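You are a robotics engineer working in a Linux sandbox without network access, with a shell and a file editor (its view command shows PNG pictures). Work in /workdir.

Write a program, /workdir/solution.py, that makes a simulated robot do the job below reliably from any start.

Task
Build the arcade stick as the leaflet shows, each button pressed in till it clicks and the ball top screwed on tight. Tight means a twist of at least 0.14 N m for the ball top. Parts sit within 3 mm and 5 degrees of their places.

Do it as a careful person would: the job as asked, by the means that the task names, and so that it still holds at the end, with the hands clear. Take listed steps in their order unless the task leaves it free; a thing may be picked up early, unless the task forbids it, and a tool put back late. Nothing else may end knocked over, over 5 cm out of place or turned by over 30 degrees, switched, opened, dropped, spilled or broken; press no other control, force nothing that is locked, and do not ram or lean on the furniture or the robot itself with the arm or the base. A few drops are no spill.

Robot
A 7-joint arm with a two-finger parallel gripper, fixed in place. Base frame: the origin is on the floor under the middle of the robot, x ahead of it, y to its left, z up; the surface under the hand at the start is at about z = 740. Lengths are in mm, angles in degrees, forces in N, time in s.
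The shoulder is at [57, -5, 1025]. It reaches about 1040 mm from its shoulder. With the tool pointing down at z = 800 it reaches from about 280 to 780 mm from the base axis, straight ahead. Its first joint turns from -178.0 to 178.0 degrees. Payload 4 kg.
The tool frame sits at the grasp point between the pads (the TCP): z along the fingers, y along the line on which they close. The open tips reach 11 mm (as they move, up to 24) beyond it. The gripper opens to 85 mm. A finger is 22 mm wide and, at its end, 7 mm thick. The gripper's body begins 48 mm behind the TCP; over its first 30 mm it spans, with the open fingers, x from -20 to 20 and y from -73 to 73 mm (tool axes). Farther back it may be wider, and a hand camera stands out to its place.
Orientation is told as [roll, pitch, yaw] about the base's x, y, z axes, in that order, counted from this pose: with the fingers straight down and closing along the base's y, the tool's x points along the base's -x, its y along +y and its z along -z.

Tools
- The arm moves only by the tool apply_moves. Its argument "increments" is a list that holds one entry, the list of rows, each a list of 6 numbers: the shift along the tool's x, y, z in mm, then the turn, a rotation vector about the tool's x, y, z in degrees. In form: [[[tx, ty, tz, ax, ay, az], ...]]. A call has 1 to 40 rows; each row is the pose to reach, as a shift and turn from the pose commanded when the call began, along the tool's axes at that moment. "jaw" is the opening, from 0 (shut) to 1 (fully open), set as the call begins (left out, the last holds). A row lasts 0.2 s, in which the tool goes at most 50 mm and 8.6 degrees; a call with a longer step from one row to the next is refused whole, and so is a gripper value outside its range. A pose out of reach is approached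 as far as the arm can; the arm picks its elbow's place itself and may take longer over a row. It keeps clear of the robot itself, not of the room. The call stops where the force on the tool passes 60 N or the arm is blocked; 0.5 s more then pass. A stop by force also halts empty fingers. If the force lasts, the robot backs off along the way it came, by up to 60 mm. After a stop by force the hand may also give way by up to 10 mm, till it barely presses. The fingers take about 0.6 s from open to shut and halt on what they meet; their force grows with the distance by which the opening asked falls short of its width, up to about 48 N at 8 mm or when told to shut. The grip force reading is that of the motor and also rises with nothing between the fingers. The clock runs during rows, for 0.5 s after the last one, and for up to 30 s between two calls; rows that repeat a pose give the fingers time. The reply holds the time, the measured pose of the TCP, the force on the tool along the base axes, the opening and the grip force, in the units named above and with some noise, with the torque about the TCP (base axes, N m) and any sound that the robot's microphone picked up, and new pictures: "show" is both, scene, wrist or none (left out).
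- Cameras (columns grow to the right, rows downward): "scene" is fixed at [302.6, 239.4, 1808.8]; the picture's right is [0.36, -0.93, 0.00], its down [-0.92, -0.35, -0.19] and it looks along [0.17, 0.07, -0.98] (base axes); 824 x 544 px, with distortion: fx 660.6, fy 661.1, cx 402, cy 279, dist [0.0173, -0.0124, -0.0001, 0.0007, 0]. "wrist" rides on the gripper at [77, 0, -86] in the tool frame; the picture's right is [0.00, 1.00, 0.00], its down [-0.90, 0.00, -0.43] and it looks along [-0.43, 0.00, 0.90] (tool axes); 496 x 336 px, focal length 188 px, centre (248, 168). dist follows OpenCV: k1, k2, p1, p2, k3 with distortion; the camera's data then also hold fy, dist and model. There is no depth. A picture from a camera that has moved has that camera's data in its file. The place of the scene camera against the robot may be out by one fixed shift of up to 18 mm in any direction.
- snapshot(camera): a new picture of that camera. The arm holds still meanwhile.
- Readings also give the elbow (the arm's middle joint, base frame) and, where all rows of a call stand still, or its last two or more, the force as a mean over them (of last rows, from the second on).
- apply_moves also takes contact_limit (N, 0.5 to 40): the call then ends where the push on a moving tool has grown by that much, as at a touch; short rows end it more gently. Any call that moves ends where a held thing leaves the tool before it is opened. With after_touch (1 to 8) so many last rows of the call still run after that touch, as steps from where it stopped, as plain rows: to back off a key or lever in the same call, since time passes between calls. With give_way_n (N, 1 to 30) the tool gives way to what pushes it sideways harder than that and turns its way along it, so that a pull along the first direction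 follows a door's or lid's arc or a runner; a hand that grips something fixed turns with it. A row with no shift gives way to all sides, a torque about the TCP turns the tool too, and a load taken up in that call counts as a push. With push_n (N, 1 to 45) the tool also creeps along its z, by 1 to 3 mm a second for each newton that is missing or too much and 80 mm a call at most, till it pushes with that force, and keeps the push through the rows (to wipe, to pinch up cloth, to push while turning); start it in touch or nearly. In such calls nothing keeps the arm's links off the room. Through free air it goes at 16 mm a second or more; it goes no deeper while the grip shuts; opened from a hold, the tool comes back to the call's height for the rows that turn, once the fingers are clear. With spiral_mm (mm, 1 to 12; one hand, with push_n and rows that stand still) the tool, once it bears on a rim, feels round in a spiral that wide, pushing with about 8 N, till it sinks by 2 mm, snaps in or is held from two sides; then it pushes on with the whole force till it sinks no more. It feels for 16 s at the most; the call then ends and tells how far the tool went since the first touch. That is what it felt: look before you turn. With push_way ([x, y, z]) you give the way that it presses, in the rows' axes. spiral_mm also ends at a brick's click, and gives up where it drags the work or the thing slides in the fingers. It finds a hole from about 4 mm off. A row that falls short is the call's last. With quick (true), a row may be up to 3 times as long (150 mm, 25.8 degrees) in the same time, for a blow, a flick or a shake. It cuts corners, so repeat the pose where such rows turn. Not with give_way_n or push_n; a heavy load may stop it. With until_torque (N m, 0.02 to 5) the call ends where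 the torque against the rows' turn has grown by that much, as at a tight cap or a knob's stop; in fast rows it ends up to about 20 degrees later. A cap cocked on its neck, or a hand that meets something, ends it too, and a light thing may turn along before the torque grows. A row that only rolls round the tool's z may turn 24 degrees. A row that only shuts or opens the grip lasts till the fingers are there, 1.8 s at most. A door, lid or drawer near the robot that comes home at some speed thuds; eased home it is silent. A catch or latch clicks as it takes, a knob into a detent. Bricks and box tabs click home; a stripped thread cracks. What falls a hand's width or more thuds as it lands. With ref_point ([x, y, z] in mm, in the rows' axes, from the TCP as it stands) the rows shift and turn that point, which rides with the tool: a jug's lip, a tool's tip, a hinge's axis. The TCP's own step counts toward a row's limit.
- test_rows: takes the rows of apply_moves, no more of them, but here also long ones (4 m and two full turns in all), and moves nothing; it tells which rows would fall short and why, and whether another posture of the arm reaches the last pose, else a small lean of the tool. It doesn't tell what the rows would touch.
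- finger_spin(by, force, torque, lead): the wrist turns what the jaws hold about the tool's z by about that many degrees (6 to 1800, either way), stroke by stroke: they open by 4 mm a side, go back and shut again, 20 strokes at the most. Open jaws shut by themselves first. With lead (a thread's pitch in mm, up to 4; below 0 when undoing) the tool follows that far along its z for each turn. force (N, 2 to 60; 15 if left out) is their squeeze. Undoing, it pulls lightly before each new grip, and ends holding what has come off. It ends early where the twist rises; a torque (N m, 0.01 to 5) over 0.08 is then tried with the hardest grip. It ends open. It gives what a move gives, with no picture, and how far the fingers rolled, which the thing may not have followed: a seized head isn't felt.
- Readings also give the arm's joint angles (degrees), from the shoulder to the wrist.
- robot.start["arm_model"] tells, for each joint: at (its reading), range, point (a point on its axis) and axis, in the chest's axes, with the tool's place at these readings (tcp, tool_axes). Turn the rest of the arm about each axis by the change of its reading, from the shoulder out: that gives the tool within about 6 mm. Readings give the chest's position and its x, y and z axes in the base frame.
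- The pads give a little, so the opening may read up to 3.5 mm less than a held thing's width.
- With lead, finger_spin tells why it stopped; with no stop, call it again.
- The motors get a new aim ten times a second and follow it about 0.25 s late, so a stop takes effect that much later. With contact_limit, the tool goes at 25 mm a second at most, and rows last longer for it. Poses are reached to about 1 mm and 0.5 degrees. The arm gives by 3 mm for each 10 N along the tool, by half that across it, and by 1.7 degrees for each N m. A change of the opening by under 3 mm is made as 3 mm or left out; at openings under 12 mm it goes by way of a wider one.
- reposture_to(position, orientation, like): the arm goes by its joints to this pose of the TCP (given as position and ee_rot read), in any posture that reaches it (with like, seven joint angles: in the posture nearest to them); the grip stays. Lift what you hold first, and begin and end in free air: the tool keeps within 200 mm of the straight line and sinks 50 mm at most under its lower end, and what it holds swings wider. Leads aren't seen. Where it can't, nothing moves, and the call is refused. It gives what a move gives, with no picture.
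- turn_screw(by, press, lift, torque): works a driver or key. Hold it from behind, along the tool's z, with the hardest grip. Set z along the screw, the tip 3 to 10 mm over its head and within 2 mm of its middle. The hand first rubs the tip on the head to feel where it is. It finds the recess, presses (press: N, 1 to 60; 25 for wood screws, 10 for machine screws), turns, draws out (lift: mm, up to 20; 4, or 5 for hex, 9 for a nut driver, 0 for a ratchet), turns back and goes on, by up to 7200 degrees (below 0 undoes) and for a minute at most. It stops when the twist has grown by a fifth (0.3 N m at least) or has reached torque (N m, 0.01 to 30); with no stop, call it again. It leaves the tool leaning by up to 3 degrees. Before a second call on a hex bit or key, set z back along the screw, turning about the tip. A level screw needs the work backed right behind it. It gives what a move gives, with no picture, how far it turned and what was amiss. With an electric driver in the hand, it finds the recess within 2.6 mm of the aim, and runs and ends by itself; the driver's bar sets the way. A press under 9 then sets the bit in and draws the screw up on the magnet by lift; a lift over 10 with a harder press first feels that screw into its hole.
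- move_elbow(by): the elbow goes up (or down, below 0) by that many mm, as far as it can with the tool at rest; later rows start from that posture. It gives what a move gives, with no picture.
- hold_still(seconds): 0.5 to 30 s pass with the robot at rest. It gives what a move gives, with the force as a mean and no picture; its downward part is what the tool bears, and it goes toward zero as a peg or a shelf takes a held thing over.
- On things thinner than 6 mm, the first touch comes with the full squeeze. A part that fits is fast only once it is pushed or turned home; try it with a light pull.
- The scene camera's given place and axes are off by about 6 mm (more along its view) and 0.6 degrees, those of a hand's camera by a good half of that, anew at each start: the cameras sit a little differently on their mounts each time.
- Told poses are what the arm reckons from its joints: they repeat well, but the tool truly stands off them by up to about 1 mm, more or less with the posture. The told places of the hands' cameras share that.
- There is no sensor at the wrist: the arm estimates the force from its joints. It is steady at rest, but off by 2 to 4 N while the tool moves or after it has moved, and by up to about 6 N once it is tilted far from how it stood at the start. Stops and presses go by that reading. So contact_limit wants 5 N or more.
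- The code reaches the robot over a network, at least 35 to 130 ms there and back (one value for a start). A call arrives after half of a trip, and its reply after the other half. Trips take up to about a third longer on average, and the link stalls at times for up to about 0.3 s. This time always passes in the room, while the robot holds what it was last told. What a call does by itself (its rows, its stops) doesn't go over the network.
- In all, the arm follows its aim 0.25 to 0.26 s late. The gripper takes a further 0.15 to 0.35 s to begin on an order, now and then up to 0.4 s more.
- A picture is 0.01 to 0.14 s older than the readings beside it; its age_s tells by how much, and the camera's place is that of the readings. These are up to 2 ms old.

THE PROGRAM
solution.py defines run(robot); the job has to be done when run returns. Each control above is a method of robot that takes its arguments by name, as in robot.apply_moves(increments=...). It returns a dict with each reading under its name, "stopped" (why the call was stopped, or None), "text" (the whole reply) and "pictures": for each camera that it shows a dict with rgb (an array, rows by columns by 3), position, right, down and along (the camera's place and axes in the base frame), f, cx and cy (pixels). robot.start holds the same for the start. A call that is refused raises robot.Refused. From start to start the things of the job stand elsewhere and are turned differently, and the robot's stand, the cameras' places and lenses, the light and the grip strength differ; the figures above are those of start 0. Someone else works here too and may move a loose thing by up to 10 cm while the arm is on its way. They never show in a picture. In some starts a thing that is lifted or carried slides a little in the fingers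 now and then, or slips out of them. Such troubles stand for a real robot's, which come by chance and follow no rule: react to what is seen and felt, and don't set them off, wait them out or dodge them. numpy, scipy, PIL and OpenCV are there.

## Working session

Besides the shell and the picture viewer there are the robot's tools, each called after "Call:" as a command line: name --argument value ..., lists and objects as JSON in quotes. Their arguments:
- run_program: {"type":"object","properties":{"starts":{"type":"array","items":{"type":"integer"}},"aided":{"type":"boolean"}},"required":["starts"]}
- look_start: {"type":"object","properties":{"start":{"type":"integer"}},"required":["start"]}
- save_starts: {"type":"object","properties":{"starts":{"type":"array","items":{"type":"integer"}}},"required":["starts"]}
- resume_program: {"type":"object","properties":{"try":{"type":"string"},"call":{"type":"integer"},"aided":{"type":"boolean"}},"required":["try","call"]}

Start 0 reads:
time_s: 0.0
position: [450.7, 93.4, 1101.8]
ee_rot: [0.1, 0.0, 0.0]
wrist_force: [0.0, 0.0, 0.0]
wrist_torque: [0.0, 0.0, 0.0]
gripper_width: 85.0
grasp_force: 0.1
joint angles: [-31.2, 24.3, -68.6, 81.0, 22.5, 89.6, 144.4]
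elbow: [199.0, -95.0, 1410.9]
chest position: [-0.0, -0.1, 1024.8]
chest axes: [[1.0, 0.0004, 0.0], [-0.0004, 1.0, 0.0], [0.0, 0.0, 1.0]]
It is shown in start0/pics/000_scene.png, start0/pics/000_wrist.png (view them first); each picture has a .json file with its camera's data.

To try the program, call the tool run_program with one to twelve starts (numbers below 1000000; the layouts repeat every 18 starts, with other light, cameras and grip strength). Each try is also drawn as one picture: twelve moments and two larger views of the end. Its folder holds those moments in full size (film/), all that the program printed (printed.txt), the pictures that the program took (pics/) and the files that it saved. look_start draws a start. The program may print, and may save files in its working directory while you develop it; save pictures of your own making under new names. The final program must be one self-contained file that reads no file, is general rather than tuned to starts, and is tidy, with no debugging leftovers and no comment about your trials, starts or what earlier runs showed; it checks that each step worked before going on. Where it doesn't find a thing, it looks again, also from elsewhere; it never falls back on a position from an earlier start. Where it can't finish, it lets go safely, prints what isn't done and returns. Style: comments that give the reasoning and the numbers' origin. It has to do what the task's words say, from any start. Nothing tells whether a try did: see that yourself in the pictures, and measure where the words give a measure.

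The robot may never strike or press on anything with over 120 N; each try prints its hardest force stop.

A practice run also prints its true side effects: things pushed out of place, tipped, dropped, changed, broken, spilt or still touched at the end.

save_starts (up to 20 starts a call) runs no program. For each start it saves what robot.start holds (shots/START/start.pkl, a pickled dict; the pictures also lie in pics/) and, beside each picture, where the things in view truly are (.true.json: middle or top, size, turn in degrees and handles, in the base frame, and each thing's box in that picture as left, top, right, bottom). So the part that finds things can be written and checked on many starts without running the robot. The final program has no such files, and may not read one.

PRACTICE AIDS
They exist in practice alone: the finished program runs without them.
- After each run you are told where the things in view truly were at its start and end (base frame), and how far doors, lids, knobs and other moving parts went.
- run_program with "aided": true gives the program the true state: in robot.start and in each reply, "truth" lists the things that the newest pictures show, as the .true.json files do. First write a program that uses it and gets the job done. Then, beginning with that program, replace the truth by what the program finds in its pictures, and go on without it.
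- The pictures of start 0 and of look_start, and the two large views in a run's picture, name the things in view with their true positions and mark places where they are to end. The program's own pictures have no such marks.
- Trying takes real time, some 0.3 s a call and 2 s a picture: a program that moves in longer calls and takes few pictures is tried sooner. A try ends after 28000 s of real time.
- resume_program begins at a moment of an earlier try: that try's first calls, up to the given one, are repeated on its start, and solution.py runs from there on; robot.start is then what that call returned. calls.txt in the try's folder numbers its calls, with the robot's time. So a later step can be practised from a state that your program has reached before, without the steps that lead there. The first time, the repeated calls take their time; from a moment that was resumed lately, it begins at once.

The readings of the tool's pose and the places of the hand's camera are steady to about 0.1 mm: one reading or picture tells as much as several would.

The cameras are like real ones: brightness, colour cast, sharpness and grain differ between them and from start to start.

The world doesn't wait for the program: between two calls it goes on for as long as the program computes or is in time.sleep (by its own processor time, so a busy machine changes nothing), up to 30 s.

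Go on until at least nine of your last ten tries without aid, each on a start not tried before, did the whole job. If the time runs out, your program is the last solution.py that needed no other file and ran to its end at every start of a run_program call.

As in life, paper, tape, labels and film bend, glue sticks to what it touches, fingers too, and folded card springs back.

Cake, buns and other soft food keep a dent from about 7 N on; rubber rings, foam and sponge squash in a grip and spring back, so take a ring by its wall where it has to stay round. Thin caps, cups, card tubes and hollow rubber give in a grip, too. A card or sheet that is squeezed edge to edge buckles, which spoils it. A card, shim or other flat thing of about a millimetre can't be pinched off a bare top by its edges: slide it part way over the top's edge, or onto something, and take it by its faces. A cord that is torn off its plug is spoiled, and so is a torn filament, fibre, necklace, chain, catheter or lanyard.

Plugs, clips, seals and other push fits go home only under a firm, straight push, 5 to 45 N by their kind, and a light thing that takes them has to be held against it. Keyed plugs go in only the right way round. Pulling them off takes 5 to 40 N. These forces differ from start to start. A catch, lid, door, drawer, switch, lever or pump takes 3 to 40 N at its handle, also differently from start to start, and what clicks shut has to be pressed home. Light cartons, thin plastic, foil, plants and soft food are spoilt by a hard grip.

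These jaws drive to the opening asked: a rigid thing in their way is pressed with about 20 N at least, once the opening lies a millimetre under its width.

```bash
cd /workdir; ls -laR . | head -50; cat start0/pics/*.json; nproc; free -g; python3 -c "import cv2, scipy, numpy, sys; print(cv2.__version__, scipy.__version__, numpy.__version__, sys.version)"
```

```text
.:
total 16
drwxr-xr-x  4 agent agent 4096 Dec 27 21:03 .
drwxr-xr-x 22 root  root  4096 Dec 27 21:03 ..
drwxr-xr-x  2 agent agent 4096 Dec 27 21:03 pics
drwxr-xr-x  3 agent agent 4096 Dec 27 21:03 start0

./pics:
total 8
drwxr-xr-x 2 agent agent 4096 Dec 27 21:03 .
drwxr-xr-x 4 agent agent 4096 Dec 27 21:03 ..

./start0:
total 12
drwxr-xr-x 3 agent agent 4096 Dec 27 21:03 .
drwxr-xr-x 4 agent agent 4096 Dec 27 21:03 ..
drwxr-xr-x 2 agent agent 4096 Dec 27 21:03 pics

./start0/pics:
total 932
drwxr-xr-x 2 agent agent   4096 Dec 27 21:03 .
drwxr-xr-x 3 agent agent   4096 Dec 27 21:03 ..
-rw-r--r-- 1 agent agent    274 Jan  1  1970 000_scene.json
-rw-r--r-- 1 agent agent 656338 Jan  1  1970 000_scene.png
-rw-r--r-- 1 agent agent    188 Jan  1  1970 000_wrist.json
-rw-r--r-- 1 agent agent 275617 Jan  1  1970 000_wrist.png
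{"position": [302.6, 239.4, 1808.8], "right": [0.3555, -0.9347, 0.0], "down": [-0.9184, -0.3493, -0.186], "along": [0.1739, 0.0661, -0.9825], "f": 660.6, "cx": 402.0, "cy": 279.0, "fy": 661.1, "dist": [0.0173, -0.0124, -0.0001, 0.0007, 0], "model": "radial", "age_s": 0.022}{"position": [373.3, 93.0, 1187.0], "right": [-0.0015, 1.0, 0.0031], "down": [0.9032, 0.0, 0.4291], "along": [0.4291, 0.0034, -0.9032], "f": 187.7, "cx": 248.0, "cy": 168.0, "age_s": 0.03}2
               total        used        free      shared  buff/cache   available
Mem:               3           0           3           0           0           3
Swap:              0           0           0
4.12.0 1.16.1 2.3.5 3.13.15 (main, Aug  5 2026, 12:25:43) [GCC 15.3.0]
```

View /workdir/start0/pics/000_scene.png

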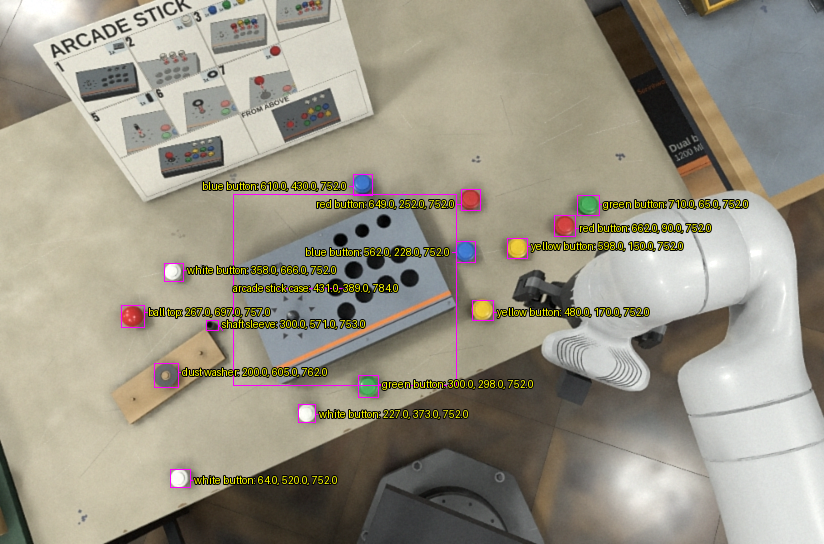

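View /workdir/start0/pics/000_wrist.png

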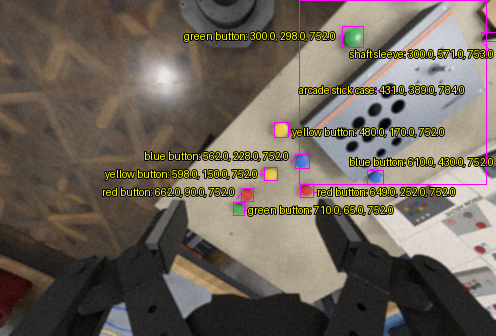

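Call:
save_starts --starts '[0,1,2,3,4,5,6,7,8,9,10,11,12,13,14,15,16,17]'

```text
shots/0: start.pkl, pics/000_scene.true.json, pics/000_wrist.true.json
shots/1: start.pkl, pics/000_scene.true.json, pics/000_wrist.true.json
shots/2: start.pkl, pics/000_scene.true.json, pics/000_wrist.true.json
shots/3: start.pkl, pics/000_scene.true.json, pics/000_wrist.true.json
shots/4: start.pkl, pics/000_scene.true.json, pics/000_wrist.true.json
shots/5: start.pkl, pics/000_scene.true.json, pics/000_wrist.true.json
shots/6: start.pkl, pics/000_scene.true.json, pics/000_wrist.true.json
shots/7: start.pkl, pics/000_scene.true.json, pics/000_wrist.true.json
shots/8: start.pkl, pics/000_scene.true.json, pics/000_wrist.true.json
shots/9: start.pkl, pics/000_scene.true.json, pics/000_wrist.true.json
shots/10: start.pkl, pics/000_scene.true.json, pics/000_wrist.true.json
shots/11: start.pkl, pics/000_scene.true.json, pics/000_wrist.true.json
shots/12: start.pkl, pics/000_scene.true.json, pics/000_wrist.true.json
shots/13: start.pkl, pics/000_scene.true.json, pics/000_wrist.true.json
shots/14: start.pkl, pics/000_scene.true.json, pics/000_wrist.true.json
shots/15: start.pkl, pics/000_scene.true.json, pics/000_wrist.true.json
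shots/16: start.pkl, pics/000_scene.true.json, pics/000_wrist.true.json
shots/17: start.pkl, pics/000_scene.true.json, pics/000_wrist.true.json
```

Call:
look_start --start 1

```text
time_s: 0.0
position: [317.2, 279.7, 1096.2]
ee_rot: [0.0, 0.0, 0.1]
wrist_force: [0.0, 0.0, 0.0]
wrist_torque: [0.0, 0.0, 0.0]
gripper_width: 85.1
grasp_force: 0.1
joint angles: [44.6, 9.3, -3.2, 87.0, 0.5, 83.7, 132.3]
elbow: [112.1, 44.1, 1440.1]
chest position: [-0.0, 0.1, 1025.0]
chest axes: [[1.0, 0.0004, 0.0], [-0.0004, 1.0, 0.0], [0.0, 0.0, 1.0]]
pictures: runs/002_start1/pics/000_scene.png, runs/002_start1/pics/000_wrist.png
```

```bash
cd /workdir; cat shots/0/pics/000_scene.true.json; echo; python3 -c "
import pickle
s=pickle.load(open('shots/0/start.pkl','rb'))
for k,v in s.items():
    if k=='pictures':
        for c,p in v.items(): print(c,{a:(b if a!='rgb' else b.shape) for a,b in p.items()})
    else: print(k,v)
"; ls -R runs shots/0
```

```text
{"time_s": 0.0, "things": [{"name": "arcade stick case", "centre": [431.0, 389.0, 784.0], "size": [300.0, 200.0, 88.0], "yaw": -45.0, "tilt": 0, "foot_top_z": [740.0, 828.0], "box": [233, 194, 456, 385]}, {"name": "shaft sleeve", "centre": [300.0, 571.0, 753.0], "size": [13.0, 12.0, 26.0], "yaw": -16.0, "tilt": 0, "foot_top_z": [740.0, 766.0], "box": [206, 320, 218, 330]}, {"name": "dust washer", "centre": [200.0, 605.0, 762.0], "size": [38.0, 36.0, 2.0], "yaw": -34.0, "tilt": 0, "foot_top_z": [761.0, 763.0], "box": [154, 363, 178, 387]}, {"name": "red button", "centre": [649.0, 252.0, 752.0], "size": [33.0, 33.0, 25.0], "yaw": -152.0, "tilt": 0, "foot_top_z": [740.0, 765.0], "box": [461, 189, 480, 210]}, {"name": "yellow button", "centre": [598.0, 150.0, 752.0], "size": [33.0, 33.0, 25.0], "yaw": -161.0, "tilt": 0, "foot_top_z":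 [740.0, 765.0], "box": [507, 238, 527, 258]}, {"name": "green button", "centre": [300.0, 298.0, 752.0], "size": [33.0, 33.0, 25.0], "yaw": -178.0, "tilt": 0, "foot_top_z": [740.0, 765.0], "box": [358, 375, 378, 397]}, {"name": "blue button", "centre": [610.0, 430.0, 752.0], "size": [33.0, 33.0, 25.0], "yaw": -131.0, "tilt": 0, "foot_top_z": [740.0, 765.0], "box": [353, 174, 372, 195]}, {"name": "green button", "centre": [710.0, 65.0, 752.0], "size": [33.0, 33.0, 25.0], "yaw": 45.0, "tilt": 0, "foot_top_z": [740.0, 765.0], "box": [577, 195, 599, 215]}, {"name": "blue button", "centre": [562.0, 228.0, 752.0], "size": [33.0, 33.0, 25.0], "yaw": 105.0, "tilt": 0, "foot_top_z": [740.0, 765.0], "box": [456, 241, 475, 262]}, {"name": "red button", "centre": [662.0, 90.0, 752.0], "size": [33.0, 33.0, 25.0], "yaw": 37.0, "tilt": 0, "foot_top_z": [740.0, 765.0], "box": [554, 215, 575, 236]}, {"name": "yellow button", "centre": [480.0, 170.0, 752.0], "size": [33.0, 33.0, 25.0], "yaw": -42.0, "tilt": 0, "foot_top_z": [740.0, 765.0], "box": [472, 300, 493, 320]}, {"name": "white button", "centre": [64.0, 520.0, 752.0], "size": [27.0, 27.0, 25.0], "yaw": -131.0, "tilt": 0, "foot_top_z": [740.0, 765.0], "box": [170, 469, 190, 487]}, {"name": "white button", "centre": [358.0, 666.0, 752.0], "size": [27.0, 27.0, 25.0], "yaw": -122.0, "tilt": 0, "foot_top_z": [740.0, 765.0], "box": [164, 263, 183, 281]}, {"name": "white button", "centre": [227.0, 373.0, 752.0], "size": [27.0, 27.0, 25.0], "yaw": -79.0, "tilt": 0, "foot_top_z": [740.0, 765.0], "box": [298, 404, 315, 422]}, {"name": "ball top", "centre": [267.0, 697.0, 757.0], "size": [35.0, 35.0, 34.0], "yaw": -1.0, "tilt": 0, "foot_top_z": [740.0, 774.0], "box": [121, 305, 144, 327]}]}
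stopped None
text time_s: 0.0
position: [450.7, 93.4, 1101.8]
ee_rot: [0.1, 0.0, 0.0]
wrist_force: [0.0, 0.0, 0.0]
wrist_torque: [0.0, 0.0, 0.0]
gripper_width: 85.0
grasp_force: 0.1
joint angles: [-31.2, 24.3, -68.6, 81.0, 22.5, 89.6, 144.4]
elbow: [199.0, -95.0, 1410.9]
chest position: [-0.0, -0.1, 1024.8]
chest axes: [[1.0, 0.0004, 0.0], [-0.0004, 1.0, 0.0], [0.0, 0.0, 1.0]]
time_s 0.0
position [450.7, 93.4, 1101.8]
ee_rot [0.1, 0.0, 0.0]
wrist_force [0.0, 0.0, 0.0]
wrist_torque [0.0, 0.0, 0.0]
gripper_width 85.0
grasp_force 0.1
joint angles [-31.2, 24.3, -68.6, 81.0, 22.5, 89.6, 144.4]
elbow [199.0, -95.0, 1410.9]
chest position [-0.0, -0.1, 1024.8]
chest axes [[1.0, 0.0004, 0.0], [-0.0004, 1.0, 0.0], [0.0, 0.0, 1.0]]
scene {'position': array([ 302.6,  239.4, 1808.8]), 'right': array([ 0.3555, -0.9347,  0.    ]), 'down': array([-0.9184, -0.3493, -0.186 ]), 'along': array([ 0.1739,  0.0661, -0.9825]), 'f': 660.6, 'cx': 402.0, 'cy': 279.0, 'fy': 661.1, 'dist': array([ 0.0173, -0.0124, -0.0001,  0.0007,  0.    ]), 'model': 'radial', 'age_s': 0.022, 'rgb': (544, 824, 3)}
wrist {'position': array([ 373.3,   93. , 1187. ]), 'right': array([-0.0015,  1.    ,  0.0031]), 'down': array([0.9032, 0.    , 0.4291]), 'along': array([ 0.4291,  0.0034, -0.9032]), 'f': 187.7, 'cx': 248.0, 'cy': 168.0, 'age_s': 0.03, 'rgb': (336, 496, 3)}
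arm_model {'at': [-31.24, 24.33, -68.58, 80.99, 22.5, 89.62, 144.41], 'range': [[-175.0, 175.0], [-126.0, 126.0], [-175.0, 175.0], [2.0, 145.0], [-175.0, 175.0], [-117.0, 117.0], [-175.0, 175.0]], 'point': [[60.0, 0.0, -128.4], [57.2, -4.6, 0.0], [128.0, -55.0, 191.7], [198.7, -95.1, 385.9], [364.7, 31.0, 387.1], [450.7, 92.8, 386.5], [450.7, 93.1, 219.0]], 'axis': [[0.0, 0.0, 1.0], [0.5187, 0.855, 0.0], [-0.3522, 0.2136, -0.9112], [-0.5359, 0.7522, 0.3835], [-0.813, -0.5822, 0.0059], [-0.5822, 0.813, 0.0008], [-0.0001, -0.0011, 1.0]], 'slides': [False, False, False, False, False, False, False], 'tcp': [450.7, 93.3, 77.0], 'tool_axes': [[-1.0, -0.0002, -0.0001], [-0.0002, 1.0, 0.0011], [0.0001, 0.0011, -1.0]]}
runs:
002_start1

runs/002_start1:
pics

runs/002_start1/pics:
000_scene.json
000_scene.png
000_wrist.json
000_wrist.png

shots/0:
pics
start.pkl

shots/0/pics:
000_scene.json
000_scene.png
000_scene.true.json
000_wrist.json
000_wrist.png
000_wrist.true.json
```

View /workdir/runs/002_start1/pics/000_scene.png

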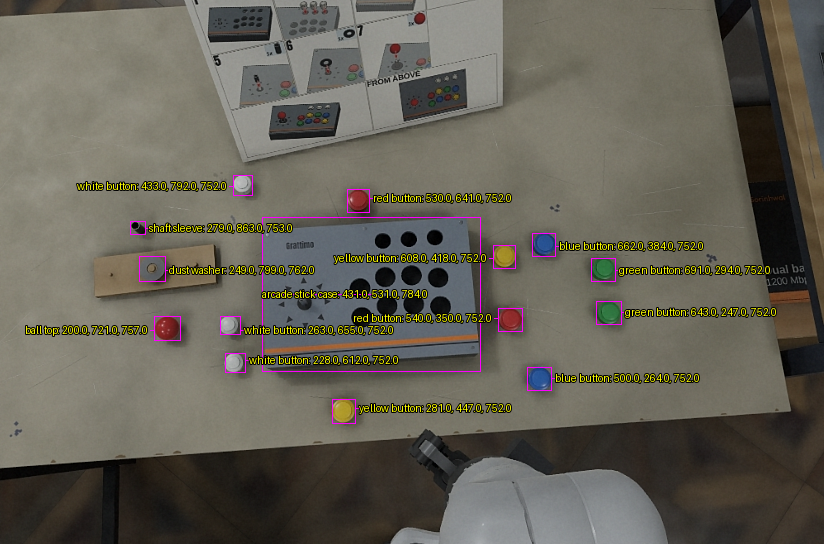

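```bash
cd /workdir; mkdir -p dev; cat > dev/mont.py <<'E'
import pickle, numpy as np, cv2
ims=[]
for i in range(18):
    s=pickle.load(open(f'shots/{i}/start.pkl','rb'))
    im=s['pictures']['scene']['rgb'][...,::-1].copy()
    print(i, im.shape, s['pictures']['wrist']['rgb'].shape, s['position'], s['ee_rot'], s['pictures']['scene']['position'], s['pictures']['scene']['f'], s['pictures']['wrist']['f'], s['joint angles'], s['chest position'])
    cv2.putText(im,str(i),(10,530),0,1,(0,0,255),2)
    ims.append(cv2.resize(im,(824,544)))
for k in range(0,18,6):
    m=np.vstack([np.hstack(ims[k+j*2:k+j*2+2]) for j in range(3)])
    cv2.imwrite(f'dev/m{k}.png',m)
E
python3 dev/mont.py
```

```text
0 (544, 824, 3) (336, 496, 3) [450.7, 93.4, 1101.8] [0.1, 0.0, 0.0] [ 302.6  239.4 1808.8] 660.6 187.7 [-31.2, 24.3, -68.6, 81.0, 22.5, 89.6, 144.4] [-0.0, -0.1, 1024.8]
1 (544, 824, 3) (336, 496, 3) [317.2, 279.7, 1096.2] [0.0, 0.0, 0.1] [ 316.6  391.  1760. ] 683.8 187.7 [44.6, 9.3, -3.2, 87.0, 0.5, 83.7, 132.3] [-0.0, 0.1, 1025.0]
2 (544, 824, 3) (336, 496, 3) [163.8, 429.4, 1060.1] [0.0, 0.1, -0.2] [ 229.3  332.7 1811.2] 740.0 187.7 [72.5, 18.5, -5.2, 81.5, 1.6, 80.0, 102.1] [-0.1, 0.0, 1024.9]
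3 (544, 824, 3) (336, 496, 3) [447.1, -52.4, 1040.7] [0.0, 0.0, 0.1] [ 376.8   87.6 1820.6] 517.4 187.7 [-137.2, -40.7, -83.3, 92.2, -40.4, 92.7, -126.2] [-0.0, 0.1, 1024.8]
4 (544, 824, 3) (336, 496, 3) [248.3, 387.2, 1061.0] [0.0, 0.0, 0.0] [ 301.9   24.5 1781.7] 681.6 187.7 [63.1, 16.8, -1.1, 83.8, 0.3, 79.5, 115.8] [0.1, 0.1, 1025.0]
5 (544, 824, 3) (336, 496, 3) [468.0, -31.2, 1035.3] [0.0, 0.0, -0.2] [ 233.3  327.2 1842.1] 690.0 187.7 [124.2, -47.2, 81.0, 92.9, 46.7, 94.6, 137.4] [0.0, 0.1, 1024.8]
6 (544, 824, 3) (336, 496, 3) [488.1, 243.4, 1007.0] [0.0, -0.1, 0.1] [ 295.5  257.8 1767.7] 569.7 187.7 [-5.0, 42.9, -69.0, 77.3, 39.6, 85.5, 119.1] [0.0, -0.0, 1024.7]
7 (544, 824, 3) (336, 496, 3) [459.5, 23.3, 1040.1] [0.0, 0.0, 0.0] [  97.6  262.4 1770.7] 552.6 187.7 [-40.4, 24.8, -63.8, 90.8, 22.5, 78.6, 154.1] [0.0, 0.1, 1024.7]
8 (544, 824, 3) (336, 496, 3) [415.0, 197.8, 1094.4] [-0.1, 0.0, -0.1] [ 225.7 -241.8 1797.1] 481.2 187.7 [5.5, 15.5, -31.8, 81.9, 8.2, 84.9, 142.8] [0.0, -0.0, 1024.6]
9 (544, 824, 3) (336, 496, 3) [295.6, 376.8, 1072.4] [0.1, 0.0, 0.0] [ 231.    52.5 2123.3] 740.0 187.7 [57.9, 18.3, 0.1, 79.4, -0.1, 82.2, 122.3] [0.3, -0.1, 1024.8]
10 (544, 824, 3) (336, 496, 3) [233.3, 396.6, 1024.2] [0.0, 0.0, 0.0] [ 348.4  321.8 1896.8] 602.2 187.7 [64.7, 18.3, -2.1, 88.5, 0.7, 73.2, 113.1] [0.0, 0.0, 1024.8]
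11 (544, 824, 3) (336, 496, 3) [81.2, 452.2, 1064.7] [0.1, -0.1, 0.1] [ 324.8  -14.5 1806.9] 569.7 187.7 [85.0, 19.7, -3.3, 78.9, 1.2, 81.3, 91.8] [-0.1, 0.0, 1024.7]
12 (544, 824, 3) (336, 496, 3) [542.7, -23.5, 1013.9] [0.0, 0.1, 0.1] [ 231.4  355.6 1818.7] 530.3 187.7 [20.0, 27.7, 36.9, 80.7, -16.7, 77.1, -162.4] [-0.0, -0.0, 1024.8]
13 (544, 824, 3) (336, 496, 3) [371.1, 271.4, 994.7] [0.0, 0.0, 0.1] [ 369.9  129.5 1843.9] 559.3 187.7 [32.3, 17.7, -11.4, 95.6, 3.7, 67.1, 135.5] [-0.0, 0.0, 1024.7]
14 (544, 824, 3) (336, 496, 3) [243.9, 374.4, 1076.4] [0.1, 0.2, 0.0] [ 486.  -370.6 1517.5] 719.4 187.7 [63.3, 14.6, -0.2, 83.8, -0.1, 81.6, 116.4] [-0.2, 0.1, 1024.9]
15 (544, 824, 3) (336, 496, 3) [153.0, 391.1, 1080.3] [0.0, 0.0, 0.0] [ 701.6 -469.9 1395.3] 622.2 187.7 [76.9, 12.5, 0.6, 85.9, -0.2, 81.7, 103.7] [-0.0, 0.1, 1025.0]
16 (544, 824, 3) (336, 496, 3) [460.1, 6.9, 1094.9] [0.0, 0.0, 0.0] [ 229.1  242.5 1796.3] 740.0 187.7 [-47.7, 36.2, -89.6, 82.3, 36.4, 95.9, 142.5] [0.2, 0.1, 1024.9]
17 (544, 824, 3) (336, 496, 3) [450.3, 291.4, 1007.3] [0.0, 0.0, 0.0] [  98.3  326.6 2134.2] 740.0 187.7 [30.8, 26.5, -9.2, 79.6, 4.3, 74.2, 139.8] [-0.1, 0.0, 1024.9]
```

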